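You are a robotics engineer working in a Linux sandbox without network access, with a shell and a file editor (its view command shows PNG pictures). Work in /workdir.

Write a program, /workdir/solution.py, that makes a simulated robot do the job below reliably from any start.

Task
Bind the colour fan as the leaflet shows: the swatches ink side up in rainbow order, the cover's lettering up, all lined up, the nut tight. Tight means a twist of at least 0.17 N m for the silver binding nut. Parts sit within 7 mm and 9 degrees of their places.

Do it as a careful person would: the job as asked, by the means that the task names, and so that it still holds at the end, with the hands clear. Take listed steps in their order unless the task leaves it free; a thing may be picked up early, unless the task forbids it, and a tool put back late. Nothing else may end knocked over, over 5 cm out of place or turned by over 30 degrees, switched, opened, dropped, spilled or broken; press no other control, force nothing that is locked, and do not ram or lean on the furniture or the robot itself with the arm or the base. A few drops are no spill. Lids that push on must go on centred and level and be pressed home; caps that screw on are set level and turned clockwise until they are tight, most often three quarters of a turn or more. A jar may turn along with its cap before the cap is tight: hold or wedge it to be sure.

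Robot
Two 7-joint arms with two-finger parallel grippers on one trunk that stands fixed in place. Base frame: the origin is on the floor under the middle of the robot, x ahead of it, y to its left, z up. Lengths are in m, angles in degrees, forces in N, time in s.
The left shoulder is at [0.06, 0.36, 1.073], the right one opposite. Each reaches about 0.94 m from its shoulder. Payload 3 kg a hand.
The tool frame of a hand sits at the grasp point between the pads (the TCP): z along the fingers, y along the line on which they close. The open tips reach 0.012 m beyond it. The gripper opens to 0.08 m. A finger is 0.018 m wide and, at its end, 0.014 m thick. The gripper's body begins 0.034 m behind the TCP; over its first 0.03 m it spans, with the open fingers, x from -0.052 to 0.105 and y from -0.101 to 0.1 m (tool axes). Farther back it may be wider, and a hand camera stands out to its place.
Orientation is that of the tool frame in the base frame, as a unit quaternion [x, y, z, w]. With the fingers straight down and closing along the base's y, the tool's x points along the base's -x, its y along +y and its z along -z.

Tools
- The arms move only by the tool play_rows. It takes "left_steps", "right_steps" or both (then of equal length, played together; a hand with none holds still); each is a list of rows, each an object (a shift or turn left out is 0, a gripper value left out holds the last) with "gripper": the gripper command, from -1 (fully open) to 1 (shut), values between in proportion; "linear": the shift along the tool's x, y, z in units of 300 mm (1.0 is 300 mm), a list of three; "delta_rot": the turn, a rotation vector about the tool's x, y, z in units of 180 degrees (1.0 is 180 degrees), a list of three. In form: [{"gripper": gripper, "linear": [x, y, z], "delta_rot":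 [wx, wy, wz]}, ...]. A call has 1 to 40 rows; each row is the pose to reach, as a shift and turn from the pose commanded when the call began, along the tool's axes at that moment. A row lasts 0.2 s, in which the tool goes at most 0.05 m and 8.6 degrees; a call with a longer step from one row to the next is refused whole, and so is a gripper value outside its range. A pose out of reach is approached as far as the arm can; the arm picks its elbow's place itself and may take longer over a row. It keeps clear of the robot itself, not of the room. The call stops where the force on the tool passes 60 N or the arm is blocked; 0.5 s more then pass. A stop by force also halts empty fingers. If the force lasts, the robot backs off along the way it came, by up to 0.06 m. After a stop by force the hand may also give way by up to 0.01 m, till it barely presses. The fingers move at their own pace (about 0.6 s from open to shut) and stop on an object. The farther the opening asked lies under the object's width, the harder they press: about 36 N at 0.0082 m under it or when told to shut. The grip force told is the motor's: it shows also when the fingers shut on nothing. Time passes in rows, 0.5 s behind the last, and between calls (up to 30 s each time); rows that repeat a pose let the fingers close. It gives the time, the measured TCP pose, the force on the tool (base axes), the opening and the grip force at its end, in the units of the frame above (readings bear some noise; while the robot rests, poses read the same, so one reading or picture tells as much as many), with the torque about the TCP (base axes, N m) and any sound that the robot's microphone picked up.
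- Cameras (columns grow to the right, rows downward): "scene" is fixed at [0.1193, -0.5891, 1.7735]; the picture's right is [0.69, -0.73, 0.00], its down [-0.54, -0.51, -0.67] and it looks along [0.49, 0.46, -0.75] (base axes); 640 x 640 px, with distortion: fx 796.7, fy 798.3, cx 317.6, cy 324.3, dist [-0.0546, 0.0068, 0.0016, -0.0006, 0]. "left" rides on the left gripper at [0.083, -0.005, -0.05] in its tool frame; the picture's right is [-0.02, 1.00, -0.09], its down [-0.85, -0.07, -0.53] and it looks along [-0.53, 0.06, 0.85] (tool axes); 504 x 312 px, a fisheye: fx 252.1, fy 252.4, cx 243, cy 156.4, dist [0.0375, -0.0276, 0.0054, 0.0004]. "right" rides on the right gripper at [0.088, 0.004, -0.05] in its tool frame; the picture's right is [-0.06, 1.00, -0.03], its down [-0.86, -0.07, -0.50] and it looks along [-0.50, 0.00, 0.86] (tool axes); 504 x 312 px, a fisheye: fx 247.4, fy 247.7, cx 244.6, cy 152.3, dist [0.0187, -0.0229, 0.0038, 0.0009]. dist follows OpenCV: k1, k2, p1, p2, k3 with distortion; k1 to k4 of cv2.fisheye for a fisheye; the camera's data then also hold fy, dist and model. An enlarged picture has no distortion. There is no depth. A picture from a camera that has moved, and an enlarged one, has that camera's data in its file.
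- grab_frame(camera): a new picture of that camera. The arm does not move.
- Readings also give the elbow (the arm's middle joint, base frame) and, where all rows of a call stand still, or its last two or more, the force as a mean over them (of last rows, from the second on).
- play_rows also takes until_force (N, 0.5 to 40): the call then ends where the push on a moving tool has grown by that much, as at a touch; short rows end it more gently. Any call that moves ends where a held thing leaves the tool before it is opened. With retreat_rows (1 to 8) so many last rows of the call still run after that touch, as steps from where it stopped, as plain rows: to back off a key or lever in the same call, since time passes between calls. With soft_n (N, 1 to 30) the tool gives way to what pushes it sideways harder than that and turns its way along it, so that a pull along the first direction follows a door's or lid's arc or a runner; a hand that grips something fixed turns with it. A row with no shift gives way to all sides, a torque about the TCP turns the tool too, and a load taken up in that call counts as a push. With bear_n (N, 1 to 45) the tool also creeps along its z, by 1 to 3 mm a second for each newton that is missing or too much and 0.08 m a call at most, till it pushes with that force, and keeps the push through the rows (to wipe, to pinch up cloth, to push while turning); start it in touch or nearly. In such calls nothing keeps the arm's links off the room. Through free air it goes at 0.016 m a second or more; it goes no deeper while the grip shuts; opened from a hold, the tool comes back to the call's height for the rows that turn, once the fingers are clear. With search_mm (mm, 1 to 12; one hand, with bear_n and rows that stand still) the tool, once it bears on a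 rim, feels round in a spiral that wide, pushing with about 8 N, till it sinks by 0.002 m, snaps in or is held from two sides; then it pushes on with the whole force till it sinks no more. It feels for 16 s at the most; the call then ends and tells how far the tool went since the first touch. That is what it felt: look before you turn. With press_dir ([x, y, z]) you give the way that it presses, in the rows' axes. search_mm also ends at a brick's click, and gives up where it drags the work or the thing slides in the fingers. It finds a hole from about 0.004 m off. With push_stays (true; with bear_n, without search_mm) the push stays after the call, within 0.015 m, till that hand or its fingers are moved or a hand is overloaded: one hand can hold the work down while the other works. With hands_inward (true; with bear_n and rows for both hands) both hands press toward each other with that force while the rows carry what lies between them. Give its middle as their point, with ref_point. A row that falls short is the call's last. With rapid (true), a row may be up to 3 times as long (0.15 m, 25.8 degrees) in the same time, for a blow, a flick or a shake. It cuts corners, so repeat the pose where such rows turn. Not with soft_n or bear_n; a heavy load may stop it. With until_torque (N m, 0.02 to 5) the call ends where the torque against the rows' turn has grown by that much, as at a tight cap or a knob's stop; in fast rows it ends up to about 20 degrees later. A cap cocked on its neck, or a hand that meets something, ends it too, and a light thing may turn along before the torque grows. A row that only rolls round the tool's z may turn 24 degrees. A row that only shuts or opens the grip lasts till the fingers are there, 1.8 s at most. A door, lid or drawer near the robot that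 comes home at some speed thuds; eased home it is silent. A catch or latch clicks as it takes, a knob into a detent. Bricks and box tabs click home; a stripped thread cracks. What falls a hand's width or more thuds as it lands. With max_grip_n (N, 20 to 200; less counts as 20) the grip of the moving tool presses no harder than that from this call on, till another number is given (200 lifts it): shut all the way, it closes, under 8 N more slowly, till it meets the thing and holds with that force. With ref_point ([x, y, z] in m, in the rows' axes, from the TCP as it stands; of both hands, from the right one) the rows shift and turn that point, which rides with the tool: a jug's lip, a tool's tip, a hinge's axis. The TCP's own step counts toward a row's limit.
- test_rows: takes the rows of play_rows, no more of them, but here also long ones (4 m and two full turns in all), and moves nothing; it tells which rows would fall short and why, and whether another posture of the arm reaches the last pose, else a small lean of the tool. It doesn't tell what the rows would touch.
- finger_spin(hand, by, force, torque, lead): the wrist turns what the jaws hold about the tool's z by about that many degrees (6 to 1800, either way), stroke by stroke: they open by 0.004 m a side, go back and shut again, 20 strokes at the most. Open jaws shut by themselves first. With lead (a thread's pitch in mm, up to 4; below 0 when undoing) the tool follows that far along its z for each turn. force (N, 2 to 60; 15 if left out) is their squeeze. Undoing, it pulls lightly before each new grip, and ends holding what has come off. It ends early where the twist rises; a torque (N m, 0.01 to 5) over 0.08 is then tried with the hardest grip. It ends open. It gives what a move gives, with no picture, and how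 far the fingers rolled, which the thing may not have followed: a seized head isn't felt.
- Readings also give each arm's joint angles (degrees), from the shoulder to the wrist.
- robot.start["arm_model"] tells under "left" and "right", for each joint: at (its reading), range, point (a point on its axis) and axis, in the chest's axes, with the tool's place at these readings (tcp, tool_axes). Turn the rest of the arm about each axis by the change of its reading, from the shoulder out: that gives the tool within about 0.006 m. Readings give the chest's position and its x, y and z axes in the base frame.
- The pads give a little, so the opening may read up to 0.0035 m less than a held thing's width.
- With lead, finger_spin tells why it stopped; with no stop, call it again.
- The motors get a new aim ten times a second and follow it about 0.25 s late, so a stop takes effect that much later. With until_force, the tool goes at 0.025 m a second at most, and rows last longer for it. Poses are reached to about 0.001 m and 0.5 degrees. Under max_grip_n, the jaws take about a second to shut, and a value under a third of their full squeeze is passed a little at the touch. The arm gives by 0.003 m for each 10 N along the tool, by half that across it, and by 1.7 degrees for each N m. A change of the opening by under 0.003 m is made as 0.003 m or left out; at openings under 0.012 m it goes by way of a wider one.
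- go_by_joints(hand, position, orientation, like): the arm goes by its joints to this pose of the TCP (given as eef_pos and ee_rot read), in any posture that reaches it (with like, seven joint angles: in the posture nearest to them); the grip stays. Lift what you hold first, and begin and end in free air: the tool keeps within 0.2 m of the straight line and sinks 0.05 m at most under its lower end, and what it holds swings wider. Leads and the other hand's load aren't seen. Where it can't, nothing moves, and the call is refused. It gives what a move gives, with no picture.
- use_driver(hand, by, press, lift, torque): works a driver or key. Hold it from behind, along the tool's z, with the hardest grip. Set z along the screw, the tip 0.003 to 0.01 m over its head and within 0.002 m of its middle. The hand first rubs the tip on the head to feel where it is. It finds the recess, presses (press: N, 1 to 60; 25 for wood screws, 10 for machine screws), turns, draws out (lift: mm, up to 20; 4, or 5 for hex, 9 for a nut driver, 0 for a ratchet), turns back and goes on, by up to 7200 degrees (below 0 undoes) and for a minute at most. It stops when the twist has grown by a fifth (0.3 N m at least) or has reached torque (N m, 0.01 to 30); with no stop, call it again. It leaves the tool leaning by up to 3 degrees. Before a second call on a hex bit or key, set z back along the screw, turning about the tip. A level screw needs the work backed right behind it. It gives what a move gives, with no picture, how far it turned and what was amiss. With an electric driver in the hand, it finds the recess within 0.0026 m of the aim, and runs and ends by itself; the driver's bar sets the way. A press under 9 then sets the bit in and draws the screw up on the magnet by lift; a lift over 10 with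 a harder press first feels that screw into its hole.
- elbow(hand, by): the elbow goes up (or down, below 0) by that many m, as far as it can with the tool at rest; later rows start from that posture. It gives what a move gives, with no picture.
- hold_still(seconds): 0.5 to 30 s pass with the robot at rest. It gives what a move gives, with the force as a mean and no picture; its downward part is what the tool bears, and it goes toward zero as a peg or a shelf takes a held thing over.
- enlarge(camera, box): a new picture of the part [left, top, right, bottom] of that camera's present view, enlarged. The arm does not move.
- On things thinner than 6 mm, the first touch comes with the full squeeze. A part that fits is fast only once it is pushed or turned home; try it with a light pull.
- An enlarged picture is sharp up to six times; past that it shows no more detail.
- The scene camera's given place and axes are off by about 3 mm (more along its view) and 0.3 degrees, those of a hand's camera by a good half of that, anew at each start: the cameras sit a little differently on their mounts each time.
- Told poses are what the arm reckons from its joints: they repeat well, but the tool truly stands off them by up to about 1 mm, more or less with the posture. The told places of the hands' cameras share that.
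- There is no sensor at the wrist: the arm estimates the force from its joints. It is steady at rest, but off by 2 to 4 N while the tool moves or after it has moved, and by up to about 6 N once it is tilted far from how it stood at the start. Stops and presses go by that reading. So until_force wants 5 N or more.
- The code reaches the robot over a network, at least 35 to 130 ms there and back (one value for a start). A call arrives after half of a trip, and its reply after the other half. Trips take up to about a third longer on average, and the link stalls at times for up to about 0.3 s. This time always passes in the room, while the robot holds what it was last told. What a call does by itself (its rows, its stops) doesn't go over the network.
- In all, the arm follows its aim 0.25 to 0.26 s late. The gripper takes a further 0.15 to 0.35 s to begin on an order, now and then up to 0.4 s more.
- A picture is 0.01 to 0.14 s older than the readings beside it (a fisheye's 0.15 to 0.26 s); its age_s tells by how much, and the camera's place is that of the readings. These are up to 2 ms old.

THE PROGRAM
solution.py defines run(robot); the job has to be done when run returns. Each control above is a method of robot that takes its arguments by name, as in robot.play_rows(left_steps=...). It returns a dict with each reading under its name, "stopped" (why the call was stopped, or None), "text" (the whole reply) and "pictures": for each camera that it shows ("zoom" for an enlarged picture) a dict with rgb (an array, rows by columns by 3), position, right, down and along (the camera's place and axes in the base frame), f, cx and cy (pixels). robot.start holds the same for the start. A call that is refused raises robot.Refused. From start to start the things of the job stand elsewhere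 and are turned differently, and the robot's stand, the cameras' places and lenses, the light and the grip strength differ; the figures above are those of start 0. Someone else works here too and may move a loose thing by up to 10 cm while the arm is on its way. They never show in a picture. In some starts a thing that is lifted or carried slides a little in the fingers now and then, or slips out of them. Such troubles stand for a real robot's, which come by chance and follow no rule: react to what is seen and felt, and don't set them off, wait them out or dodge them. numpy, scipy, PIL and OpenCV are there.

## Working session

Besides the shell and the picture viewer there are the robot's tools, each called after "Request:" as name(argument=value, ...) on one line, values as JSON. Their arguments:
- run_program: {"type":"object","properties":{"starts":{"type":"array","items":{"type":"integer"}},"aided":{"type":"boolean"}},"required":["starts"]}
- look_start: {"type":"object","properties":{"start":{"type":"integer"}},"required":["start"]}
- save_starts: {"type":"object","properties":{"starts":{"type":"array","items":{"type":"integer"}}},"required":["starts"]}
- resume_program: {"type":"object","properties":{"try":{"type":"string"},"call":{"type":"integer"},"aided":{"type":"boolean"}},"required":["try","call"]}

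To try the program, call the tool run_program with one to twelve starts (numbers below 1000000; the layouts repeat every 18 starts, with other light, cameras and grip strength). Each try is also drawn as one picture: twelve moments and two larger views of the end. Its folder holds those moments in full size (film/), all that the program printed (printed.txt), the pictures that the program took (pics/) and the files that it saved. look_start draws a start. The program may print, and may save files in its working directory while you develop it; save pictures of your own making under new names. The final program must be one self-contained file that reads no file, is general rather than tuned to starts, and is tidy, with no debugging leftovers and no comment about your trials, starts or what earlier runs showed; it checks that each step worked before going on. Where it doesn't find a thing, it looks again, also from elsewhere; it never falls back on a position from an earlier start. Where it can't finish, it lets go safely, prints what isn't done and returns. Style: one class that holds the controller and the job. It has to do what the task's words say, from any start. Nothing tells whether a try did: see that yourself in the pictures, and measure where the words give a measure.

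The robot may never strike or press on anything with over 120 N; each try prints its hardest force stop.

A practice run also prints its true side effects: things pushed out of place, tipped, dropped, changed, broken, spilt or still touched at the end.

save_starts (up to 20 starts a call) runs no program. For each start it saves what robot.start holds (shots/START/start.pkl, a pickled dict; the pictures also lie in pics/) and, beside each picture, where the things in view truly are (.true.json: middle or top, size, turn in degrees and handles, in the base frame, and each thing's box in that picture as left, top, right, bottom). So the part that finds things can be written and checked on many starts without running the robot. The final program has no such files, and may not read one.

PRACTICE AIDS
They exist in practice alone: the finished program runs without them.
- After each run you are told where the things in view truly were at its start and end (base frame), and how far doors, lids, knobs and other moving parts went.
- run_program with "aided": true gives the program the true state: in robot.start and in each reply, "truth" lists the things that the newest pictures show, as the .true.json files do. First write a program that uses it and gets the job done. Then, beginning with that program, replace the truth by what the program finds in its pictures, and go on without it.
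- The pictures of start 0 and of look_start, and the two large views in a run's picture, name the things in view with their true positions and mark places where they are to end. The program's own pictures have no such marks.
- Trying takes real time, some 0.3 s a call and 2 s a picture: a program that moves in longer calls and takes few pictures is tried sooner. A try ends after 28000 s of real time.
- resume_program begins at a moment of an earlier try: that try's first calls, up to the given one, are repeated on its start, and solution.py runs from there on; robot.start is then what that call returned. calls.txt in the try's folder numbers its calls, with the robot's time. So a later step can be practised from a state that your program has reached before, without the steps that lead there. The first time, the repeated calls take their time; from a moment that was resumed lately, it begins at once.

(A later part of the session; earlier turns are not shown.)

```bash
cd /workdir && cat rep.sh lg.sh ed.py mkresume.py x_bind.py t_log.py; ls runs | tail -20; ls runs/033*
```

```text
for d in runs/$1_start*; do echo "== $d"; cat $d/printed.txt | head -3 | cut -c1-200; grep -E "SURVEY|^TRUE|TROUBLE|^END|CRASH|SOUND|Error|PUSH|PUT_DOWN|SQUARE|nut_gap|SHORT|SUNK|first touch" $d/log.txt | sed "s/\['back cover.*'\(.*\)'\]/\1/" | cut -c1-150 | head -${2:-30}; done
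# lg.sh RUNDIR FROM TO : compact log between two calls
sed -n "/#$2 /,/#$3 /p" runs/$1/log.txt | sed 's/play_rows //; s/ Mz[^ ]*//; s/stopped in row \([0-9]*\) ([a-z ]*): the/STOP\1/; s/^ *//' | cut -c1-${4:-135}
def sub(path,old,new):
    s=open(path).read(); assert s.count(old)==1,(path,old,s.count(old)); open(path,'w').write(s.replace(old,new))
def between(path,a,b,new):
    s=open(path).read(); i=s.index(a); j=s.index(b,i+1); open(path,'w').write(s[:i]+new+s[j:])
A,B,C,D,E,F,G=('src/'+n+'.py' for n in('a_head','b_vision','c_round','d_find','e_hand','f_class','g_nut'))
"""python3 mkresume.py RUN CALL exp.py : builds solution.py that continues from a saved controller state"""
import sys,pickle,zlib,base64,subprocess
run,call,exp=sys.argv[1],int(sys.argv[2]),sys.argv[3]
st=None
with open(f'runs/{run}/states.pkl','rb') as f:
    while True:
        try: d=pickle.load(f)
        except EOFError: break
        if d['calls']==call: st=d
assert st
b=base64.b64encode(zlib.compress(pickle.dumps(st))).decode()
open('_res.py','w').write(f'''
import zlib,base64
STATE="{b}"
{open(exp).read()}
def run(robot):
    t=time.time(); d=Dev(robot); vars(d).update(pickle.loads(zlib.decompress(base64.b64decode(STATE)))); d.area[...,2]=d.table; d.depth=0
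    try: experiment(d)
    except Exception: log('CRASH',traceback.format_exc())
    d.save()
    log('END',d.reading['clock'],round(time.time()-t))
''')
subprocess.run(['python3','build.py','dev.py','_res.py'],check=True)
def experiment(s):
    s.askew=False
    t=s.persist(s.bind); log('RESULT',t)
    s.persist(s.let_go)
    for h in HANDS: s.persist(s.park,h)
import pickle,cv2,numpy as np
from core import *
import core
def states(run):
    out=[]
    with open(f'runs/{run}/states.pkl','rb') as f:
        while True:
            try: out.append(pickle.load(f))
            except EOFError: return out
def ctl(run,k=-1):
    s=FanBinder.__new__(FanBinder); vars(s).update(states(run)[k])
    s.area=lattice(np.arange(*WORK_DEPTHS, CELL), np.arange(*WORK_WIDTHS, CELL), [s.table])[:, :, 0]
    return s
def raw(run):
    out={}
    with open(f'runs/{run}/views.pkl','rb') as f:
        while True:
            try: t=pickle.load(f); out[t[0]]=t
            except EOFError: return out
def getview(run,n,s=None):
    s=s or ctl(run); _,pic,cam,tool,op,hand,held=raw(run)[n]
    pic=dict(pic,rgb=cv2.imread(f'runs/{run}/v{n:03d}.jpg')[:,:,::-1])
    if n<=6: cam=shifted(cam,-tool.R@s.camera_error[hand])
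    v=make_view(pic,cam,tool,op,s.area[::3,::3][s.bare[::3,::3]]); v.hand=hand; v.held=held; v.n=n; v.im=np.ascontiguousarray(pic['rgb'][:,:,::-1]); return v
def dots(v,pts,col=(0,0,255),im=None,k=1):
    for p in project(v,np.asarray(pts).reshape(-1,3)): cv2.circle(v.im if im is None else im,tuple(int(x) for x in np.round(((p+.5)*k-.5)*8)),8,col,-1,cv2.LINE_AA,3)
021_start0
022_start0
023_start0
024_start0
025_start15
026_start1
026_start15
027_start15
028_start15
029_start15
030_start15
031_start15
032_start1
032_start4
033_start4
033_start42
033_start43
033_start45
033_start47
033_start50
runs/033_start4:
calls.txt
film
film.png
log.txt
pics
printed.txt
solution.py
states.pkl
v001.jpg
v002.jpg
v003.jpg
v004.jpg
v005.jpg
v006.jpg
v007.jpg
v008.jpg
v009.jpg
v010.jpg
v011.jpg
v012.jpg
v013.jpg
v014.jpg
v015.jpg
v016.jpg
v017.jpg
v018.jpg
v019.jpg
v020.jpg
v021.jpg
v022.jpg
v023.jpg
v024.jpg
v025.jpg
v026.jpg
v027.jpg
v028.jpg
v029.jpg
v030.jpg
v031.jpg
v032.jpg
v033.jpg
v034.jpg
v035.jpg
v036.jpg
v037.jpg
v038.jpg
v039.jpg
v040.jpg
v041.jpg
v042.jpg
v043.jpg
v044.jpg
v045.jpg
v046.jpg
v047.jpg
v048.jpg
v049.jpg
v050.jpg
v051.jpg
v052.jpg
v053.jpg
v054.jpg
v055.jpg
v056.jpg
v057.jpg
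v058.jpg
v059.jpg
v060.jpg
v061.jpg
v062.jpg
v063.jpg
v064.jpg
v065.jpg
v066.jpg
v067.jpg
v068.jpg
v069.jpg
v070.jpg
v071.jpg
v072.jpg
v073.jpg
v074.jpg
v075.jpg
v076.jpg
v077.jpg
v078.jpg
v079.jpg
v080.jpg
v081.jpg
v082.jpg
v083.jpg
v084.jpg
v085.jpg
v086.jpg
v087.jpg
v088.jpg
v089.jpg
v090.jpg
v091.jpg
v092.jpg
v093.jpg
v094.jpg
v095.jpg
v096.jpg
v097.jpg
v098.jpg
v099.jpg
v100.jpg
v101.jpg
v102.jpg
v103.jpg
v104.jpg
v105.jpg
v106.jpg
v107.jpg
v108.jpg
v109.jpg
v110.jpg
v111.jpg
v112.jpg
v113.jpg
v114.jpg
v115.jpg
v116.jpg
v117.jpg
views.pkl

runs/033_start42:
calls.txt
film
film.png
log.txt
pics
printed.txt
solution.py
states.pkl
v001.jpg
v002.jpg
v003.jpg
v004.jpg
v005.jpg
v006.jpg
v007.jpg
v008.jpg
v009.jpg
v010.jpg
v011.jpg
v012.jpg
v013.jpg
v014.jpg
v015.jpg
v016.jpg
v017.jpg
v018.jpg
v019.jpg
v020.jpg
v021.jpg
v022.jpg
v023.jpg
v024.jpg
v025.jpg
v026.jpg
v027.jpg
v028.jpg
v029.jpg
v030.jpg
v031.jpg
v032.jpg
v033.jpg
v034.jpg
v035.jpg
v036.jpg
v037.jpg
v038.jpg
v039.jpg
v040.jpg
v041.jpg
v042.jpg
v043.jpg
v044.jpg
v045.jpg
v046.jpg
v047.jpg
v048.jpg
v049.jpg
v050.jpg
v051.jpg
v052.jpg
v053.jpg
v054.jpg
v055.jpg
v056.jpg
v057.jpg
v058.jpg
v059.jpg
v060.jpg
v061.jpg
v062.jpg
v063.jpg
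v064.jpg
v065.jpg
v066.jpg
v067.jpg
v068.jpg
v069.jpg
v070.jpg
v071.jpg
v072.jpg
v073.jpg
v074.jpg
v075.jpg
v076.jpg
v077.jpg
v078.jpg
v079.jpg
v080.jpg
v081.jpg
v082.jpg
v083.jpg
v084.jpg
v085.jpg
v086.jpg
v087.jpg
v088.jpg
v089.jpg
v090.jpg
v091.jpg
v092.jpg
v093.jpg
v094.jpg
v095.jpg
v096.jpg
v097.jpg
v098.jpg
v099.jpg
v100.jpg
v101.jpg
v102.jpg
v103.jpg
v104.jpg
v105.jpg
v106.jpg
v107.jpg
v108.jpg
v109.jpg
v110.jpg
v111.jpg
v112.jpg
v113.jpg
v114.jpg
v115.jpg
v116.jpg
v117.jpg
v118.jpg
v119.jpg
v120.jpg
v121.jpg
v122.jpg
v123.jpg
v124.jpg
views.pkl

runs/033_start43:
calls.txt
film
film.png
log.txt
pics
printed.txt
solution.py
states.pkl
v001.jpg
v002.jpg
v003.jpg
v004.jpg
v005.jpg
v006.jpg
v007.jpg
v008.jpg
v009.jpg
v010.jpg
v011.jpg
v012.jpg
v013.jpg
v014.jpg
v015.jpg
v016.jpg
v017.jpg
v018.jpg
v019.jpg
v020.jpg
v021.jpg
v022.jpg
v023.jpg
v024.jpg
v025.jpg
v026.jpg
v027.jpg
v028.jpg
v029.jpg
v030.jpg
v031.jpg
v032.jpg
v033.jpg
v034.jpg
v035.jpg
v036.jpg
v037.jpg
v038.jpg
v039.jpg
v040.jpg
v041.jpg
v042.jpg
v043.jpg
v044.jpg
v045.jpg
v046.jpg
v047.jpg
v048.jpg
v049.jpg
v050.jpg
v051.jpg
v052.jpg
v053.jpg
v054.jpg
v055.jpg
v056.jpg
v057.jpg
v058.jpg
v059.jpg
v060.jpg
v061.jpg
v062.jpg
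v063.jpg
v064.jpg
v065.jpg
v066.jpg
v067.jpg
v068.jpg
v069.jpg
v070.jpg
v071.jpg
v072.jpg
v073.jpg
v074.jpg
v075.jpg
v076.jpg
v077.jpg
v078.jpg
v079.jpg
v080.jpg
v081.jpg
v082.jpg
v083.jpg
v084.jpg
v085.jpg
v086.jpg
v087.jpg
v088.jpg
v089.jpg
v090.jpg
v091.jpg
v092.jpg
v093.jpg
v094.jpg
v095.jpg
v096.jpg
v097.jpg
v098.jpg
v099.jpg
v100.jpg
v101.jpg
v102.jpg
v103.jpg
v104.jpg
v105.jpg
v106.jpg
v107.jpg
v108.jpg
v109.jpg
v110.jpg
v111.jpg
v112.jpg
v113.jpg
v114.jpg
v115.jpg
v116.jpg
v117.jpg
v118.jpg
v119.jpg
v120.jpg
v121.jpg
v122.jpg
v123.jpg
views.pkl

runs/033_start45:
calls.txt
film
film.png
log.txt
pics
printed.txt
solution.py
states.pkl
v001.jpg
v002.jpg
v003.jpg
v004.jpg
v005.jpg
v006.jpg
v007.jpg
v008.jpg
v009.jpg
v010.jpg
v011.jpg
v012.jpg
v013.jpg
v014.jpg
v015.jpg
v016.jpg
v017.jpg
v018.jpg
v019.jpg
v020.jpg
v021.jpg
v022.jpg
v023.jpg
v024.jpg
v025.jpg
v026.jpg
v027.jpg
v028.jpg
v029.jpg
v030.jpg
v031.jpg
v032.jpg
v033.jpg
v034.jpg
v035.jpg
v036.jpg
v037.jpg
v038.jpg
v039.jpg
v040.jpg
v041.jpg
v042.jpg
v043.jpg
v044.jpg
v045.jpg
v046.jpg
v047.jpg
v048.jpg
v049.jpg
v050.jpg
v051.jpg
v052.jpg
v053.jpg
v054.jpg
v055.jpg
v056.jpg
v057.jpg
v058.jpg
v059.jpg
v060.jpg
v061.jpg
v062.jpg
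v063.jpg
v064.jpg
v065.jpg
v066.jpg
v067.jpg
v068.jpg
v069.jpg
v070.jpg
v071.jpg
v072.jpg
v073.jpg
v074.jpg
v075.jpg
v076.jpg
v077.jpg
v078.jpg
v079.jpg
v080.jpg
v081.jpg
v082.jpg
v083.jpg
v084.jpg
v085.jpg
v086.jpg
v087.jpg
v088.jpg
v089.jpg
v090.jpg
v091.jpg
v092.jpg
v093.jpg
v094.jpg
v095.jpg
v096.jpg
v097.jpg
v098.jpg
v099.jpg
views.pkl

runs/033_start47:
calls.txt
film
film.png
log.txt
pics
printed.txt
solution.py
states.pkl
v001.jpg
v002.jpg
v003.jpg
v004.jpg
v005.jpg
v006.jpg
v007.jpg
v008.jpg
v009.jpg
v010.jpg
v011.jpg
v012.jpg
v013.jpg
v014.jpg
v015.jpg
v016.jpg
v017.jpg
v018.jpg
v019.jpg
v020.jpg
v021.jpg
v022.jpg
v023.jpg
v024.jpg
v025.jpg
v026.jpg
v027.jpg
v028.jpg
v029.jpg
v030.jpg
v031.jpg
v032.jpg
v033.jpg
v034.jpg
v035.jpg
v036.jpg
v037.jpg
v038.jpg
v039.jpg
v040.jpg
v041.jpg
v042.jpg
v043.jpg
v044.jpg
v045.jpg
v046.jpg
v047.jpg
v048.jpg
v049.jpg
v050.jpg
v051.jpg
v052.jpg
v053.jpg
v054.jpg
v055.jpg
v056.jpg
v057.jpg
v058.jpg
v059.jpg
v060.jpg
v061.jpg
v062.jpg
v063.jpg
v064.jpg
v065.jpg
v066.jpg
v067.jpg
v068.jpg
v069.jpg
v070.jpg
v071.jpg
v072.jpg
v073.jpg
v074.jpg
v075.jpg
v076.jpg
v077.jpg
v078.jpg
v079.jpg
v080.jpg
v081.jpg
v082.jpg
v083.jpg
v084.jpg
v085.jpg
v086.jpg
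v087.jpg
v088.jpg
v089.jpg
v090.jpg
v091.jpg
v092.jpg
v093.jpg
v094.jpg
v095.jpg
v096.jpg
v097.jpg
v098.jpg
v099.jpg
v100.jpg
v101.jpg
v102.jpg
v103.jpg
v104.jpg
v105.jpg
v106.jpg
v107.jpg
v108.jpg
v109.jpg
v110.jpg
v111.jpg
v112.jpg
v113.jpg
v114.jpg
v115.jpg
v116.jpg
v117.jpg
v118.jpg
v119.jpg
v120.jpg
v121.jpg
v122.jpg
v123.jpg
v124.jpg
v125.jpg
v126.jpg
v127.jpg
v128.jpg
v129.jpg
v130.jpg
v131.jpg
v132.jpg
v133.jpg
v134.jpg
v135.jpg
v136.jpg
v137.jpg
v138.jpg
v139.jpg
v140.jpg
v141.jpg
v142.jpg
v143.jpg
v144.jpg
v145.jpg
v146.jpg
v147.jpg
v148.jpg
v149.jpg
v150.jpg
v151.jpg
v152.jpg
v153.jpg
v154.jpg
v155.jpg
v156.jpg
v157.jpg
v158.jpg
v159.jpg
v160.jpg
v161.jpg
v162.jpg
v163.jpg
v164.jpg
v165.jpg
v166.jpg
v167.jpg
v168.jpg
v169.jpg
v170.jpg
v171.jpg
v172.jpg
v173.jpg
v174.jpg
v175.jpg
v176.jpg
v177.jpg
v178.jpg
v179.jpg
v180.jpg
v181.jpg
v182.jpg
v183.jpg
v184.jpg
v185.jpg
v186.jpg
v187.jpg
v188.jpg
v189.jpg
v190.jpg
v191.jpg
v192.jpg
v193.jpg
v194.jpg
v195.jpg
v196.jpg
v197.jpg
v198.jpg
v199.jpg
v200.jpg
v201.jpg
v202.jpg
v203.jpg
v204.jpg
v205.jpg
v206.jpg
v207.jpg
views.pkl

runs/033_start50:
calls.txt
film
film.png
log.txt
pics
printed.txt
solution.py
states.pkl
v001.jpg
v002.jpg
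v003.jpg
v004.jpg
v005.jpg
v006.jpg
v007.jpg
v008.jpg
v009.jpg
v010.jpg
v011.jpg
v012.jpg
v013.jpg
v014.jpg
v015.jpg
v016.jpg
v017.jpg
v018.jpg
v019.jpg
v020.jpg
v021.jpg
v022.jpg
v023.jpg
v024.jpg
v025.jpg
v026.jpg
v027.jpg
v028.jpg
v029.jpg
v030.jpg
v031.jpg
v032.jpg
v033.jpg
v034.jpg
v035.jpg
v036.jpg
v037.jpg
v038.jpg
v039.jpg
v040.jpg
v041.jpg
v042.jpg
v043.jpg
v044.jpg
v045.jpg
v046.jpg
v047.jpg
v048.jpg
v049.jpg
v050.jpg
v051.jpg
v052.jpg
v053.jpg
v054.jpg
v055.jpg
v056.jpg
v057.jpg
v058.jpg
v059.jpg
v060.jpg
v061.jpg
v062.jpg
v063.jpg
v064.jpg
v065.jpg
v066.jpg
v067.jpg
v068.jpg
v069.jpg
v070.jpg
v071.jpg
v072.jpg
v073.jpg
v074.jpg
v075.jpg
v076.jpg
v077.jpg
v078.jpg
v079.jpg
v080.jpg
v081.jpg
v082.jpg
v083.jpg
v084.jpg
v085.jpg
v086.jpg
v087.jpg
v088.jpg
v089.jpg
v090.jpg
v091.jpg
v092.jpg
v093.jpg
v094.jpg
v095.jpg
v096.jpg
v097.jpg
v098.jpg
v099.jpg
v100.jpg
v101.jpg
v102.jpg
v103.jpg
v104.jpg
v105.jpg
v106.jpg
v107.jpg
v108.jpg
v109.jpg
v110.jpg
v111.jpg
v112.jpg
v113.jpg
v114.jpg
v115.jpg
v116.jpg
v117.jpg
v118.jpg
v119.jpg
v120.jpg
v121.jpg
v122.jpg
v123.jpg
v124.jpg
v125.jpg
v126.jpg
v127.jpg
v128.jpg
v129.jpg
v130.jpg
v131.jpg
v132.jpg
v133.jpg
v134.jpg
v135.jpg
v136.jpg
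v137.jpg
v138.jpg
v139.jpg
v140.jpg
views.pkl
```

```bash
cd /workdir && bash rep.sh 033 | cut -c1-220
```

```text
== runs/033_start4
SURVEY 0.7438286008502268 1.035878646778552 {'left': '[-3.4 -0.3 -0.2]', 'right': '[-0.5 -2.0 0.9]'} []
TRUE 0.742 1.0416666666666667
TROUBLE take the back cover slipped out of the fingers # 29 v 8
 PUT_DOWN left <back cover[595.0 135.0 752.1] h-110.0 t0.0>
TROUBLE check_load the yellow does not lie in the hand as it should # 208 v 53
PUT_DOWN left
TROUBLE check_load the yellow does not lie in the hand as it should # 247 v 62
PUT_DOWN left
  PUSH <orange[772.0 -287.7 756.2] h171.8 t25.4 sup=0.951>
   SUNK [2.4]
  nut_gap -> -0.0007584 v117 
END 777.1 1676 22 front cover
== runs/033_start42
Traceback (most recent call last):
SURVEY 0.7398437265721488 1.0152636384412597 {'left': '[-1.3 1.2 0.8]', 'right': '[0.6 1.8 0.3]'} []
TRUE 0.735 1.0166666666666666
 PUT_DOWN right <back cover[640.0 -81.0 748.0] h110.0 t0.0>
TROUBLE take the teal is not where it was # 106 v 28
  PUT_DOWN right
  PUT_DOWN left
TROUBLE check_load the orange does not lie in the hand as it should # 264 v 66
PUT_DOWN right
  PUSH <red[801.8 86.6 751.6] h-167.4 t1.3 sup=0.984>
  PUT_DOWN left
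  #417 play_rows right [624.3 -43.9 798.4] y-69.5 t0.6 F[-1.7, 2.4, 5.8] Mz-0.15 w0.0239 g58.0 J5 @613.9  TEXT right joints allow a turn about the too
TROUBLE seat the stack is not where it was # 424 v 103
PUT_DOWN right
  PUT_DOWN right <front cover[622.0 -108.0 773.3] h103.0 t0.0>
  nut_gap -> -0.003522 v109 
TROUBLE tighten the nut does not sit on the front cover # 556 v 109
  nut_gap -> -0.003922 v113 
TROUBLE tighten the nut does not sit on the front cover # 605 v 113
  nut_gap -> -0.004322 v117 
TROUBLE tighten the nut does not sit on the front cover # 656 v 117
TROUBLE screw the left hand was held up # 726 v 120
  nut_gap -> -0.004022 v124 
TROUBLE tighten the nut does not sit on the front cover # 769 v 124
CRASH Traceback (most recent call last):
    if s.reading['clock']-s.t0>1150 or s.troubles>7: raise SystemError('cut off')
SystemError: cut off
== runs/033_start43
Stopped because the left arm was held up. Not done: binding the fan with the nut.
Traceback (most recent call last):
SURVEY 0.7332551527823954 1.067240063938181 {'left': '[-3.9 0.2 0.9]', 'right': '[-2.0 -1.0 2.7]'} []
TRUE 0.732 1.0666666666666667
 PUT_DOWN left <back cover[586.0 0.0 741.8] h110.0 t0.0>
 PUT_DOWN left <back cover[550.0 -180.0 741.8] h110.0 t0.0>
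  PUSH <green[714.8 -236.0 750.3] h-165.5 t0.0 sup=0.969>
  PUT_DOWN right
  PUT_DOWN right
   SUNK [4.1]
   #426 play_rows left [528.7 -117.3 831.3] y-68.7 t0.3 F[0.7, -0.3, -1.1] Mz0.13 w0.0452 g0.0 J16 @594.6  SHORT left hand out of reach, approached as
  #428 play_rows left [529.6 -118.8 830.0] y-68.7 t0.5 F[0.4, -0.1, -0.3] Mz0.12 w0.0452 g0.0 J16 @595.6  SHORT left hand out of reach, approached as 
TROUBLE tighten the left arm was held up # 428 v 102
   #445 play_rows left [530.8 -118.2 830.9] y-69.2 t0.3 F[1.2, 0.8, -0.4] Mz-0.07 w0.0452 g0.0 J17 @627.0  SHORT left hand out of reach, approached as
  #447 play_rows left [531.6 -117.6 830.7] y-69.2 t0.1 F[0.8, 0.3, -0.8] Mz-0.07 w0.0452 g0.0 J17 @628.0  SHORT left hand out of reach, approached as 
TROUBLE tighten the left arm was held up # 447 v 105
   #464 play_rows left [529.3 -115.3 830.9] y-69.5 t0.0 F[1.7, -0.3, -1.2] Mz0.09 w0.0452 g0.1 J18 @659.8  SHORT left hand out of reach, approached as
  #466 play_rows left [529.1 -117.3 829.7] y-70.0 t0.2 F[1.5, 0.2, -0.9] Mz0.12 w0.0452 g0.0 J18 @660.8  SHORT left hand out of reach, approached as f
TROUBLE tighten the left arm was held up # 466 v 108
   #483 play_rows left [528.9 -116.9 833.2] y-69.8 t0.4 F[0.9, -0.3, 0.0] Mz0.07 w0.0452 g0.0 J18 @693.8  SHORT left hand out of reach, approached as 
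  #485 play_rows left [529.2 -116.4 833.4] y-69.6 t0.4 F[0.7, -0.3, 0.1] Mz0.06 w0.0452 g0.1 J18 @694.7  SHORT left hand out of reach, approached as f
TROUBLE tighten the left arm was held up # 485 v 111
   #502 play_rows left [527.6 -114.2 832.6] y-69.6 t0.4 F[1.1, -0.1, 0.4] Mz0.04 w0.0452 g0.0 J18 @726.4  SHORT left hand out of reach, approached as 
  #504 play_rows left [528.6 -115.7 831.3] y-69.6 t0.4 F[0.4, 0.6, 0.2] Mz-0.02 w0.0452 g0.2 J18 @728.2  SHORT left hand out of reach, approached as f
TROUBLE tighten the left arm was held up # 504 v 114
   #521 play_rows left [528.0 -114.9 835.5] y-69.2 t0.3 F[1.0, -0.2, -0.2] Mz0.16 w0.0452 g0.0 J18 @760.2  SHORT left hand out of reach, approached as
  #523 play_rows left [528.2 -114.5 835.7] y-69.2 t0.5 F[1.1, -0.2, -0.3] Mz0.16 w0.0452 g0.1 J18 @761.2  SHORT left hand out of reach, approached as 
TROUBLE tighten the left arm was held up # 523 v 117
   #540 play_rows left [528.4 -112.5 829.8] y-69.5 t0.1 F[1.0, -0.5, 0.5] Mz0.23 w0.0452 g0.0 J18 @791.8  SHORT left hand out of reach, approached as 
  #542 play_rows left [528.6 -112.8 830.0] y-69.5 t0.3 F[1.0, 0.0, 0.4] Mz0.09 w0.0452 g0.0 J18 @792.8  SHORT left hand out of reach, approached as fa
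TROUBLE tighten the left arm was held up # 542 v 120
   #559 play_rows left [525.6 -112.4 833.6] y-70.3 t0.2 F[2.4, 0.0, -0.6] Mz0.1 w0.0452 g0.2 J18 @825.1  SHORT left hand out of reach, approached as f
== runs/033_start45
Stopped because the front cover is not where it was. Not done: adding the front cover, binding the fan with the nut.
SURVEY 0.7496655555322108 1.0329077681364802 {'left': '[2.1 1.3 -3.8]', 'right': '[-2.3 -0.4 -0.9]'} []
TRUE 0.749 1.05
 PUT_DOWN left <back cover[631.0 99.0 757.9] h-110.0 t0.0>
  PUT_DOWN left
  PUT_DOWN left
  PUT_DOWN right
TROUBLE take the red slipped out of the fingers # 300 v 71
TROUBLE thread the front cover slipped out of the fingers # 351 v 84
  PUSH <front cover[585.1 119.2 753.8] h-114.5 t0.0 sup=0.851>
  PUSH <front cover[582.1 128.9 765.3] h-110.9 t10.4 sup=0.715>
TROUBLE push the fingers cannot get at the front cover # 364 v 86
  PUSH <front cover[589.4 130.4 753.8] h-114.8 t0.0 sup=0.845>
TROUBLE take the front cover is not where it was # 379 v 89
TROUBLE take the front cover is not where it was # 386 v 91
TROUBLE take the front cover is not where it was # 393 v 93
TROUBLE take the front cover is not where it was # 400 v 95
TROUBLE take the front cover is not where it was # 407 v 97
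TROUBLE take the front cover is not where it was # 414 v 99
END 589.2 551 21 red
== runs/033_start47
Traceback (most recent call last):
SURVEY 0.7460993684399703 1.0674497829225342 {'left': '[0.4 0.9 -0.6]', 'right': '[-2.1 0.7 2.5]'} []
TRUE 0.747 1.0833333333333335
 PUT_DOWN left <back cover[640.0 81.0 754.6] h-110.0 t0.0>
TROUBLE take the purple is not where it was # 46 v 12
  PUT_DOWN right
TROUBLE add_plate the orange does not lie flat on the stack # 316 v 84
  PUT_DOWN left
TROUBLE thread the stack is not where it was # 353 v 92
PUT_DOWN left
TROUBLE find the yellow was not found # 416 v 115
TROUBLE find the yellow was not found # 472 v 138
TROUBLE find the yellow was not found # 526 v 161
TROUBLE find the yellow was not found # 582 v 184
TROUBLE find the yellow was not found # 636 v 207
CRASH Traceback (most recent call last):
    if s.reading['clock']-s.t0>1150 or s.troubles>7: raise SystemError('cut off')
SystemError: cut off
== runs/033_start50
Traceback (most recent call last):
SURVEY 0.7320973751186648 1.02774130958859 {'left': '[-1.3 -0.6 0.1]', 'right': '[-0.9 0.6 0.3]'} []
TRUE 0.73 1.0333333333333334
TROUBLE take the back cover slipped out of the fingers # 29 v 8
 PUT_DOWN left <back cover[658.0 54.0 740.3] h-110.0 t0.0>
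TROUBLE put_down the back cover slipped out of the fingers # 41 v 10
 PUT_DOWN left <back cover[658.0 54.0 740.3] h-110.0 t0.0>
TROUBLE thread the blue slipped out of the fingers # 111 v 26
TROUBLE take the green is not where it was # 188 v 48
  PUT_DOWN right
TROUBLE thread the front cover slipped out of the fingers # 378 v 96
  #435 play_rows left [645.8 13.6 790.4] y70.1 t0.3 F[0.3, -1.4, -0.7] Mz-0.04 w0.0241 g65.1 J-4 @605.0 stopped in row 4 (left hand): it sank and bear
TROUBLE seat the stack is not where it was # 442 v 113
PUT_DOWN left
   #486 play_rows right [619.3 150.2 828.7] y65.3 t0.1 F[1.5, -1.8, -1.0] Mz0.12 w0.044 g0.0 J22 @677.8  SHORT right hand out of reach, approached as 
  #488 play_rows right [619.0 150.0 828.7] y65.2 t0.3 F[1.8, -0.7, -2.2] Mz0.01 w0.044 g0.0 J22 @678.8  SHORT right hand out of reach, approached as f
TROUBLE tighten the right arm was held up # 488 v 125
   #505 play_rows right [615.9 148.9 822.9] y66.6 t0.4 F[1.4, -2.3, -1.3] Mz0.07 w0.044 g0.0 J23 @711.1  SHORT right hand out of reach, approached as 
  #507 play_rows right [617.1 150.4 819.7] y66.6 t0.4 F[1.5, -1.4, -0.9] Mz0.03 w0.044 g0.0 J23 @712.8  SHORT right hand out of reach, approached as f
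TROUBLE tighten the right arm was held up # 507 v 128
   #525 play_rows right [617.7 151.4 827.7] y67.2 t0.3 F[-0.3, -1.8, -1.2] Mz0.1 w0.044 g0.1 J24 @746.5  SHORT right hand out of reach, approached as 
  #527 play_rows right [617.4 151.1 828.0] y67.0 t0.2 F[0.7, -1.4, -0.6] Mz0.04 w0.044 g0.0 J24 @747.5  SHORT right hand out of reach, approached as f
TROUBLE tighten the right arm was held up # 527 v 131
   #544 play_rows right [617.0 151.2 828.2] y68.0 t0.2 F[0.8, -2.1, -1.1] Mz0.06 w0.044 g0.1 J24 @780.5  SHORT right hand out of reach, approached as 
  #546 play_rows right [616.5 151.4 827.9] y67.8 t0.1 F[0.0, -1.8, -1.8] Mz0.09 w0.044 g0.0 J24 @781.6  SHORT right hand out of reach, approached as f
TROUBLE tighten the right arm was held up # 546 v 134
   #563 play_rows right [616.9 150.3 827.4] y69.0 t0.1 F[-0.4, -2.6, -0.6] Mz0.09 w0.044 g0.0 J25 @812.4  SHORT right hand out of reach, approached as
  #565 play_rows right [617.1 151.0 824.5] y68.9 t0.1 F[0.5, -1.6, 1.2] Mz0.13 w0.044 g0.1 J25 @813.4  SHORT right hand out of reach, approached as fa
TROUBLE tighten the right arm was held up # 565 v 137
  #584 play_rows right [619.5 152.9 823.8] y70.0 t0.1 F[1.3, -3.3, -0.3] Mz0.04 w0.044 g0.1 J25 @845.2  SHORT right hand out of reach, approached as f
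TROUBLE tighten the right arm was held up # 584 v 140
```

```bash
cd /workdir && grep -nE "ADD_PLATE|sight_post|find ->|SAVED|TROUBLE" runs/033_start47/log.txt | head -42 | sed 's/^[0-9]*: *//' | cut -c1-200
```

```text
SAVED 17 back cover
find -> <back cover[626.0 58.9 754.6] h86.8 t0.0 sup=0.955> v7 true [0.625, 0.059, 0.771] 87.0 0
find -> <back cover[640.8 80.3 754.6] h-110.2 t0.0 sup=0.952> v9 true [0.641, 0.08, 0.771] -110.0 0
SAVED 37 back cover
ADD_PLATE purple
find -> <purple[732.3 -75.0 762.2] h-176.0 t11.2 sup=1> v11 true [0.732, -0.076, 0.761] -176.0 10
TROUBLE take the purple is not where it was # 46 v 12
ADD_PLATE purple
find -> <back cover[641.0 80.6 754.6] h-110.2 t0.0 sup=0.954> v22 true [0.641, 0.08, 0.771] -110.0 0
find -> <purple[704.7 -87.8 758.4] h-174.1 t8.1 sup=1> v23 true [0.704, -0.088, 0.757] -174.0 8
find -> <purple[624.0 -271.7 749.3] h126.0 t0.0 sup=0.955> v26 true [0.623, -0.272, 0.749] 126.0 0
sight_post -> [624.6 35.9 794.7] v30 <back cover[640.7 79.6 756.6] h-110.2 t0.0 sup=0.902>[624.5 35.5 756.6]
SAVED 131 purple
ADD_PLATE blue
find -> <blue[811.3 378.1 759.1] h160.8 t8.6 sup=1> v36 true [0.811, 0.377, 0.759] 161.0 9
sight_post -> [623.8 35.2 795.4] v40 <purple[640.6 80.1 760.9] h-110.3 t0.0 sup=0.835>[624.3 36.1 760.9]
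SAVED 165 blue
ADD_PLATE teal
find -> <teal[745.3 182.5 761.1] h161.0 t10.1 sup=0.992> v46 true [0.746, 0.182, 0.76] 161.0 10
sight_post -> [623.8 35.2 795.2] v50 <blue[640.0 79.8 763.9] h-110.1 t0.0 sup=0.917>[623.9 35.7 763.9]
SAVED 207 teal
ADD_PLATE green
find -> <green[736.8 -144.6 763.1] h-175.9 t11.8 sup=1> v57 true [0.738, -0.144, 0.76] -176.0 10
sight_post -> [624.7 35.9 795.2] v61 <teal[640.5 80.1 767.0] h-110.1 t0.0 sup=0.933>[624.4 36.0 767.0]
SAVED 245 green
ADD_PLATE yellow
find -> <yellow[787.0 308.5 766.3] h161.7 t0.5 sup=0.985> v67 true [0.788, 0.308, 0.763] 162.0 0
sight_post -> [624.1 35.8 795.7] v71 <green[640.7 80.6 770.5] h-110.1 t0.0 sup=0.951>[624.5 36.5 770.5]
SAVED 280 yellow
ADD_PLATE orange
find -> <orange[744.1 -213.0 759.7] h-175.6 t9.1 sup=0.681> v76 true [0.743, -0.212, 0.759] -176.0 9
sight_post -> [624.7 36.3 795.4] v80 <yellow[639.3 80.9 773.8] h-108.3 t0.0 sup=0.96>[624.5 36.3 773.8]
TROUBLE add_plate the orange does not lie flat on the stack # 316 v 84
ADD_PLATE orange
find -> <orange[638.3 83.1 776.1] h-108.6 t0.8 sup=0.855> v85 true [0.639, 0.082, 0.774] -109.0 0
find -> <orange[657.8 298.8 758.3] h-108.2 t3.3 sup=0.959> v88 true [0.659, 0.299, 0.755] -109.0 0
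TROUBLE thread the stack is not where it was # 353 v 92
ADD_PLATE orange
TROUBLE find the yellow was not found # 416 v 115
ADD_PLATE orange
TROUBLE find the yellow was not found # 472 v 138
ADD_PLATE orange
```

```bash
cd /workdir && bash lg.sh 033_start47 228 330 110 | cut -c1-120 | grep -v check_load | head -130; cat mont.py
```

```text
#228 right [642.9 85.4 808.0] y69.6 t0.3 F[2.3, -0.8, 1.1] w0.0418 g62.7 J26 @336.3 
#229 right [643.8 85.6 803.3] y69.6 t0.4 F[0.8, -2.6, 1.5] w0.0418 g61.6 J26 @337.7 
#231 right [642.3 85.3 807.9] y69.6 t0.4 F[1.2, -0.8, 1.1] w0.0418 g61.9 J26 @338.7 
#232 right [642.3 85.5 803.0] y69.6 t0.4 F[-0.2, -1.9, 3.2] w0.0418 g62.2 J26 @340.1 
#234 right [642.2 85.4 808.2] y69.6 t0.4 F[0.4, -0.5, 1.0] w0.0418 g61.7 J26 @341.1 
#235 right [642.6 85.4 802.9] y69.6 t0.4 F[1.5, -0.6, 0.0] w0.0418 g61.5 J26 @342.6 
#237 right [642.0 85.9 793.9] y69.6 t0.4 F[2.5, -1.3, 1.3] w0.0418 g61.8 J25 @345.4 
#239 right [642.7 86.2 779.0] y69.6 t0.4 F[1.4, 0.9, 3.0] w0.0418 g62.2 J25 @348.2 STOP10 force on the tool ch
#240 right [642.7 86.2 778.9] y69.6 t0.4 F[1.4, 1.2, 2.3] w0.0418 g62.4 J25 @349.4 STOP3 force on the tool cha
#241 right [642.6 86.2 778.9] y69.6 t0.4 F[1.3, 1.4, 2.1] w0.0517 g0.0 J25 @350.7 
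#242 right [642.7 85.8 794.2] y69.6 t0.4 F[2.4, 0.4, 0.4] w0.0517 g0.1 J25 @352.1 
#243 right [642.7 86.2 835.9] y69.6 t0.4 F[0.8, 0.6, 1.1] w0.0517 g0.2 J26 @353.3 
#244 right [642.4 86.2 856.3] y69.6 t0.4 F[2.2, -0.1, 0.3] w0.0517 g0.1 J27 @354.4 
SAVED 245 green
ADD_PLATE yellow
FETCH yellow
#246 right [422.0 -550.7 966.7] y0.1 t0.2 F[1.8, 0.4, 1.4] w0.0517 g0.1 J5 @358.8 
#247 left [789.2 311.9 856.9] y-3.7 t0.1 F[-1.9, 0.2, -1.5] w0.0517 g0.0 J9 @362.2 
find -> <yellow[787.0 308.5 766.3] h161.7 t0.5 sup=0.985> v67 true [0.788, 0.308, 0.763] 162.0 0
choose_grip -> <[-3.2 0.0 4.0] h0.0 t0.0 cos=1.07 ope=0.0507 left> v67 
TAKE <yellow[787.0 308.5 766.3] h161.7 t0.5 sup=0.985> <[-3.2 0.0 4.0] h0.0 t0.0 cos=1.07 ope=0.0507 left>
#249 left [789.3 312.2 857.2] y-3.7 t0.2 F[-1.7, 0.3, -1.5] w0.0517 g0.1 J9 @363.4 
#250 left [790.2 308.4 836.2] y-18.5 t0.5 F[-2.2, -0.6, -0.1] w0.0517 g0.0 J11 @364.5 
#251 left [789.8 307.8 804.8] y-18.3 t0.5 F[-1.5, -0.4, 0.6] w0.0517 g0.1 J11 @366.1 
#253 left [792.5 307.1 786.3] y-18.3 t0.2 F[-1.5, 1.0, 1.7] w0.0517 g0.1 J11 @367.5 
#254 left [792.0 307.2 773.2] y-18.4 t0.2 F[-0.8, -0.2, 0.4] w0.0517 g0.0 J10 @370.3 STOP10 force on the tool 
#255 left [792.1 307.2 773.1] y-18.4 t0.2 F[-1.7, -0.6, 1.0] w0.0517 g0.1 J10 @371.6 STOP3 force on the tool c
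#256 left [792.1 307.2 773.2] y-18.4 t0.2 F[-1.2, -0.4, 0.4] w0.0418 g62.3 J10 @372.8 
#257 left [792.0 307.4 785.3] y-18.3 t0.3 F[-1.0, -0.4, -0.6] w0.0418 g62.2 J10 @374.2 
#258 left [792.0 307.5 835.9] y-18.4 t0.2 F[-3.9, -0.9, 0.9] w0.0418 g61.7 J11 @375.6 
take -> left v68 
fetch -> left v69 
THREAD left
#260 left [682.5 72.8 837.0] y69.9 t0.2 F[-2.6, 0.3, 0.3] w0.0418 g62.2 J-3 @378.6 
#261 left [683.1 71.8 817.3] y70.2 t0.3 F[-2.9, 0.2, 0.9] w0.0418 g62.2 J-3 @380.0 
#263 left [603.8 100.7 817.4] y70.2 t0.1 F[-1.6, -0.5, 0.8] w0.0418 g61.9 J-4 @381.8 
sight_post -> [624.1 35.8 795.7] v71 <green[640.7 80.6 770.5] h-110.1 t0.0 sup=0.951>[624.5 36.5 770.5]
#265 left [643.1 85.4 819.7] y70.2 t0.1 F[-4.2, 0.2, -0.3] w0.0418 g61.9 J-4 @383.1 
#266 left [642.8 84.7 814.2] y70.2 t0.3 F[-3.1, 0.5, 1.0] w0.0418 g61.7 J-4 @384.0 
#267 left [642.6 84.9 809.0] y70.2 t0.1 F[-3.4, 0.0, 0.3] w0.0418 g61.5 J-4 @385.4 
#269 left [641.4 84.5 813.8] y70.2 t0.1 F[-1.6, 0.5, -1.1] w0.0418 g61.9 J-4 @386.4 
#270 left [641.4 84.4 809.0] y70.2 t0.1 F[-2.0, 0.8, 0.5] w0.0418 g61.8 J-4 @387.9 
#272 left [641.4 85.3 799.6] y70.2 t0.3 F[-1.8, -0.7, 0.6] w0.0418 g61.9 J-4 @390.7 
#274 left [642.1 84.9 781.5] y70.2 t0.1 F[-3.7, -1.7, 0.3] w0.0418 g61.8 J-4 @393.9 STOP11 force on the tool c
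#275 left [641.9 84.6 781.5] y70.2 t0.1 F[-3.7, -1.6, 0.4] w0.0418 g61.9 J-4 @395.3 STOP2 force on the tool ch
#276 left [641.9 84.6 781.4] y70.2 t0.1 F[-3.7, -1.4, 0.6] w0.0517 g0.1 J-4 @396.3 
#277 left [641.6 84.4 796.3] y70.2 t0.3 F[-1.1, 0.4, -2.7] w0.0517 g0.1 J-4 @397.7 
#278 left [641.3 84.6 835.8] y70.2 t0.1 F[-1.3, -0.9, -1.6] w0.0517 g0.0 J-4 @398.8 
#279 left [641.2 84.3 856.3] y70.2 t0.3 F[-2.2, -0.3, -1.8] w0.0517 g0.0 J-4 @399.8 
SAVED 280 yellow
ADD_PLATE orange
FETCH orange
#281 left [420.4 551.2 966.8] y-0.3 t0.4 F[-1.3, -2.1, -0.1] w0.0517 g0.1 J-26 @403.4 
#282 go_by_joints left [419.9 549.6 966.3] y-0.2 t0.4 F[-2.4, 0.9, -0.7] w0.0517 g0.2 J-0 @405.0  TEXT 
#283 right [746.0 -212.9 854.5] y12.2 t0.2 F[0.6, -1.5, 1.2] w0.0517 g0.0 J16 @408.6 
find -> <orange[744.1 -213.0 759.7] h-175.6 t9.1 sup=0.681> v76 true [0.743, -0.212, 0.759] -176.0 9
choose_grip -> <[0.0 0.0 4.0] h0.0 t0.0 cos=1.09 ope=0.0507 right> v76 
TAKE <orange[744.1 -213.0 759.7] h-175.6 t9.1 sup=0.681> <[0.0 0.0 4.0] h0.0 t0.0 cos=1.09 ope=0.0507 right>
#285 right [746.0 -213.2 854.7] y12.1 t0.1 F[0.6, -1.4, 1.2] w0.0517 g0.0 J16 @409.9 
#286 right [739.9 -214.3 836.8] y4.4 t9.0 F[-0.6, -0.6, 0.5] w0.0517 g0.0 J13 @410.9 
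#287 right [739.3 -214.1 798.1] y4.5 t8.9 F[1.4, -1.8, 1.0] w0.0517 g0.0 J12 @412.5 
#289 right [742.5 -213.0 783.5] y4.5 t8.9 F[2.7, -2.2, 0.5] w0.0517 g0.0 J13 @413.8 
#290 right [742.8 -212.7 778.2] y4.5 t8.9 F[0.5, 0.4, 1.6] w0.0517 g0.1 J13 @415.3 STOP5 force on the tool cha
#291 right [744.7 -212.6 763.6] y4.5 t8.9 F[-1.4, -0.9, 2.0] w0.0517 g0.0 J12 @417.5 
#292 right [744.7 -212.7 763.6] y4.1 t8.9 F[0.5, -1.3, 1.9] w0.0418 g62.4 J12 @418.6 
#293 right [744.7 -212.3 776.0] y4.1 t8.9 F[-0.1, 1.7, -0.4] w0.0418 g62.0 J12 @420.0 
#294 right [744.2 -212.8 835.3] y4.0 t8.8 F[2.5, -0.7, 0.2] w0.0418 g61.6 J14 @421.4 
take -> right v77 
fetch -> right v78 
THREAD right
#296 right [680.1 70.7 834.9] y71.2 t0.5 F[0.3, -1.5, 1.3] w0.0418 g61.8 J27 @424.1 
#297 right [679.9 70.3 810.0] y71.6 t0.2 F[-0.6, -0.6, 1.8] w0.0418 g61.9 J26 @425.6 
#299 right [600.1 96.6 809.8] y71.6 t0.4 F[1.9, -1.2, 1.0] w0.0418 g62.3 J28 @427.4 
sight_post -> [624.7 36.3 795.4] v80 <yellow[639.3 80.9 773.8] h-108.3 t0.0 sup=0.96>[624.5 36.3 773.8]
#301 right [640.9 84.3 811.5] y71.6 t0.4 F[1.5, 0.1, 1.1] w0.0418 g62.1 J28 @428.7 
#302 right [640.8 84.1 807.3] y71.6 t0.2 F[-0.1, -0.9, 2.1] w0.0418 g61.5 J27 @429.5 
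#303 right [641.0 84.2 802.3] y71.6 t0.3 F[0.9, 0.0, 1.6] w0.0418 g62.2 J27 @431.0 
#305 right [640.2 83.7 807.1] y71.6 t0.4 F[1.0, -0.7, 0.2] w0.0418 g61.5 J27 @432.0 
#306 right [640.4 84.0 802.1] y71.6 t0.3 F[0.6, 0.1, 0.3] w0.0418 g61.5 J27 @433.4 
#308 right [639.8 84.2 792.9] y71.6 t0.2 F[2.0, 0.0, 2.0] w0.0418 g61.9 J27 @436.2 
#310 right [639.8 84.3 785.3] y71.6 t0.2 F[-0.5, 0.3, 1.6] w0.0418 g62.2 J26 @438.4 STOP7 force on the tool ch
#311 right [639.9 84.4 785.3] y71.6 t0.2 F[-0.2, -0.9, 1.6] w0.0418 g62.2 J26 @439.7 STOP4 force on the tool c
#312 right [639.1 83.8 785.2] y71.6 t0.2 F[0.6, -0.7, -0.1] w0.0517 g0.1 J26 @440.8 
#313 right [638.8 83.8 800.3] y71.6 t0.2 F[1.6, -1.2, 0.6] w0.0517 g0.1 J27 @442.2 
#314 right [639.5 83.9 835.8] y71.6 t0.2 F[2.8, -0.1, 1.7] w0.0517 g0.1 J28 @443.3 
#315 right [639.0 84.4 855.9] y71.6 t0.2 F[0.3, 0.0, -0.2] w0.0517 g0.1 J28 @444.3 
TROUBLE add_plate the orange does not lie flat on the stack # 316 v 84
ADD_PLATE orange
FETCH orange
#317 right [418.9 -550.1 967.8] y-0.2 t0.4 F[1.9, 0.0, 1.3] w0.0517 g0.1 J7 @448.7 
#318 left [638.5 81.2 874.2] y-25.8 t0.4 F[-2.3, -0.5, 0.7] w0.0517 g0.0 J20 @452.5 
find -> <orange[638.3 83.1 776.1] h-108.6 t0.8 sup=0.855> v85 true [0.639, 0.082, 0.774] -109.0 0
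choose_grip -> <[-31.6 0.0 4.0] h0.0 t0.0 cos=6.24 ope=0.0507 left> v85 
TAKE <orange[638.3 83.1 776.1] h-108.6 t0.8 sup=0.855> <[-31.6 0.0 4.0] h0.0 t0.0 cos=6.24 ope=0.0507 left>
#320 left [638.4 81.5 874.4] y-25.8 t0.4 F[-2.4, -0.7, 0.7] w0.0517 g0.0 J20 @453.9 
#321 left [647.5 113.4 835.3] y71.8 t0.5 F[-2.1, -0.5, -0.1] w0.0517 g0.0 J1 @456.9 
#322 left [647.9 113.2 814.0] y71.4 t0.4 F[-0.9, -0.1, 1.0] w0.0517 g0.1 J1 @458.4 
#324 left [648.4 111.4 800.2] y71.0 t0.4 F[-1.6, 0.8, 1.6] w0.0517 g0.1 J2 @459.6 
#325 left [648.7 111.0 780.6] y71.0 t0.4 F[-1.4, -0.4, -0.7] w0.0517 g0.0 J2 @462.2 
#326 left [649.0 111.1 780.8] y71.0 t0.6 F[-2.1, 0.4, -1.3] w0.0425 g62.0 J2 @463.4 
#327 left [648.6 111.2 792.5] y71.0 t0.6 F[-2.0, -0.4, -1.1] w0.0425 g61.9 J2 @464.9 
#328 left [648.6 111.4 835.4] y71.0 t0.6 F[-1.8, -0.5, -1.5] w0.0425 g61.7 J2 @466.1 
take -> left v86 
PUT_DOWN left
choose_spot -> <orange[658.0 297.0 749.3] h-108.7 t0.0> v87 
#330 left [668.1 327.5 835.3] y71.0 t0.5 F[-1.3, -0.9, -1.3] w0.0425 g61.7 J-2 @468.6 
import sys,cv2,numpy as np
def mont(ims,cols=3,size=504,labels=None):
    out=[]
    for i,im in enumerate(ims):
        s=size/max(im.shape[:2]); im=cv2.resize(im,None,fx=s,fy=s,interpolation=cv2.INTER_AREA if s<1 else cv2.INTER_CUBIC)
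        if im.ndim==2: im=np.dstack([im]*3)
        c=np.zeros((size,size,3),np.uint8); c[:im.shape[0],:im.shape[1]]=im[:size,:size]
        if labels: cv2.putText(c,str(labels[i]),(4,14),0,0.45,(0,0,0),3); cv2.putText(c,str(labels[i]),(4,14),0,0.45,(0,255,255),1)
        out.append(c)
    while len(out)%cols: out.append(np.zeros((size,size,3),np.uint8))
    return np.vstack([np.hstack(out[i:i+cols]) for i in range(0,len(out),cols)])
if __name__=='__main__':
    cols,size=int(sys.argv[1]),int(sys.argv[2]); fs=sys.argv[3:]
    cv2.imwrite('view/m.png',mont([cv2.imread(f) for f in fs],cols,size,[f.split('/')[-1] for f in fs]))
```

```bash
cd /workdir && grep -m1 -A0 "#428 " runs/033_start43/log.txt | cut -c1-700; bash lg.sh 033_start43 415 428 120; grep "#726 " runs/033_start42/log.txt | cut -c1-600; for r in 4 42 43 45 47 50; do echo $r $(grep ^TRUE runs/033_start$r/log.txt) $(grep -oE "w0.0(3[4-9]|4[0-3])[0-9]* g[5-7][0-9]" runs/033_start$r/log.txt | sort | uniq -c | sort -rn | head -3); done; grep REL runs/033_start4/log.txt | cut -c1-150
```

```text
  #428 play_rows left [529.6 -118.8 830.0] y-68.7 t0.5 F[0.4, -0.1, -0.3] Mz0.12 w0.0452 g0.0 J16 @595.6  SHORT left hand out of reach, approached as far as the arm can: row 1 (row 1: the arm would meet the other arm; short by 0.005 m and 0.0 degrees)
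#415 right [549.5 -179.2 863.7] y19.9 t0.1 F[-1.0, 0.7, -1.3] w0.035 g0.1 J4 @574.6 
find -> <front cover[549.4 -179.4 768.5] h109.6 t0.0 sup=0.844> v101 true [0.55, -0.179, 0.765] 110.0 0
choose_spot -> <front cover[559.0 -180.0 768.5] h96.0 t0.0> v101 
TIGHTEN
choose_grip -> <[18.5 -51.8 16.5] h-70.4 t20.0 cos=5.24 ope=0.076 right> v101 
#417 right [549.5 -179.2 863.7] y19.9 t0.1 F[-0.8, 0.8, -1.5] w0.0759 g0.0 J4 @576.4 
#418 right [567.9 -230.3 823.8] y109.8 t20.0 F[0.2, -0.4, -1.0] w0.0759 g0.1 J30 @579.4 
#419 right [566.9 -231.2 789.8] y109.5 t20.0 F[-0.2, -0.2, -1.0] w0.0759 g0.0 J28 @581.0 
#420 right [567.9 -230.9 766.4] y109.5 t20.0 F[-0.3, 0.3, -1.4] w0.0759 g0.0 J27 @582.8 
#421 right [567.9 -231.1 766.4] y109.2 t19.9 F[-0.8, 0.3, -1.3] w0.0421 g59.9 J27 @584.2 
#422 right [567.9 -231.1 766.4] y109.2 t19.9 F[-0.7, 0.6, -1.6] w0.076 g0.1 J27 @585.4 
#423 right [568.2 -231.7 749.5] y109.2 t19.9 F[-0.7, 0.8, -0.7] w0.076 g0.1 J26 @587.0 
#424 right [567.7 -231.0 749.6] y109.4 t20.0 F[-0.6, 0.4, -0.8] w0.0426 g60.3 J26 @588.4 
#425 left [419.3 550.0 953.1] y-0.2 t0.3 F[0.3, -0.2, -0.4] w0.0452 g0.1 J-15 @589.6 
#426 left [528.7 -117.3 831.3] y-68.7 t0.3 F[0.7, -0.3, -1.1] w0.0452 g0.0 J16 @594.6  SHORT left hand out of reach, app
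sight_cover -> <front cover[547.8 -177.5 768.5] h108.6 t0.0 sup=0.999> v102 
#428 left [529.6 -118.8 830.0] y-68.7 t0.5 F[0.4, -0.1, -0.3] w0.0452 g0.0 J16 @595.6  SHORT left hand out of reach, app
   #726 play_rows left [607.6 -49.7 790.5] y-107.2 t0.3 F[-0.6, 3.1, 0.1] Mz-0.16 w0.0099 g0.3 J26 @1063.1 stopped in row 1 (left hand): the held thing left the tool; the commanded pose is now the measured one
4 TRUE 0.742 1.0416666666666667 70 w0.0407 g50 1 w0.0414 g50
42 TRUE 0.735 1.0166666666666666 43 w0.0393 g57 42 w0.0393 g58 16 w0.0395 g58
43 TRUE 0.732 1.0666666666666667 43 w0.0412 g59 41 w0.0412 g60 17 w0.0415 g60
45 TRUE 0.749 1.05 41 w0.0406 g52 36 w0.0406 g51 16 w0.0408 g52
47 TRUE 0.747 1.0833333333333335 56 w0.0418 g61 35 w0.0418 g62 10 w0.0425 g61
50 TRUE 0.73 1.0333333333333334 71 w0.0398 g65 56 w0.0398 g64 5 w0.0409 g65
   REL nut 9.0 cover -3.0 [0.785, 0.803] [0.58, 0.095, 0.794] 0 Mz -0.04
   REL nut 41.0 cover 0.0 [0.777, 0.796] [0.58, 0.096, 0.786] 0 Mz -0.39
   REL nut 42.0 cover 0.0 [0.777, 0.796] [0.578, 0.095, 0.786] 0 Mz -0.05
   REL nut 42.0 cover 0.0 [0.777, 0.796] [0.578, 0.096, 0.786] 0 Mz 0.22
   REL nut 40.0 cover 0.0 [0.777, 0.796] [0.578, 0.096, 0.786] 0 Mz 0.29
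   REL nut 40.0 cover 0.0 [0.777, 0.796] [0.579, 0.096, 0.786] 0 Mz 0.38
   REL nut 39.0 cover 0.0 [0.777, 0.796] [0.579, 0.096, 0.786] 0 Mz 0.33
   REL nut 39.0 cover 0.0 [0.777, 0.796] [0.579, 0.096, 0.786] 0 Mz 0.15
   REL nut 39.0 cover 0.0 [0.777, 0.796] [0.579, 0.096, 0.786] 0 Mz 0.47
   REL nut 39.0 cover -1.0 [0.777, 0.796] [0.579, 0.096, 0.786] 0 Mz 0.56
   REL nut 39.0 cover 0.0 [0.777, 0.796] [0.579, 0.096, 0.786] 0 Mz 0.45
   REL nut 39.0 cover 0.0 [0.777, 0.796] [0.58, 0.096, 0.786] 0 Mz 0.12
```

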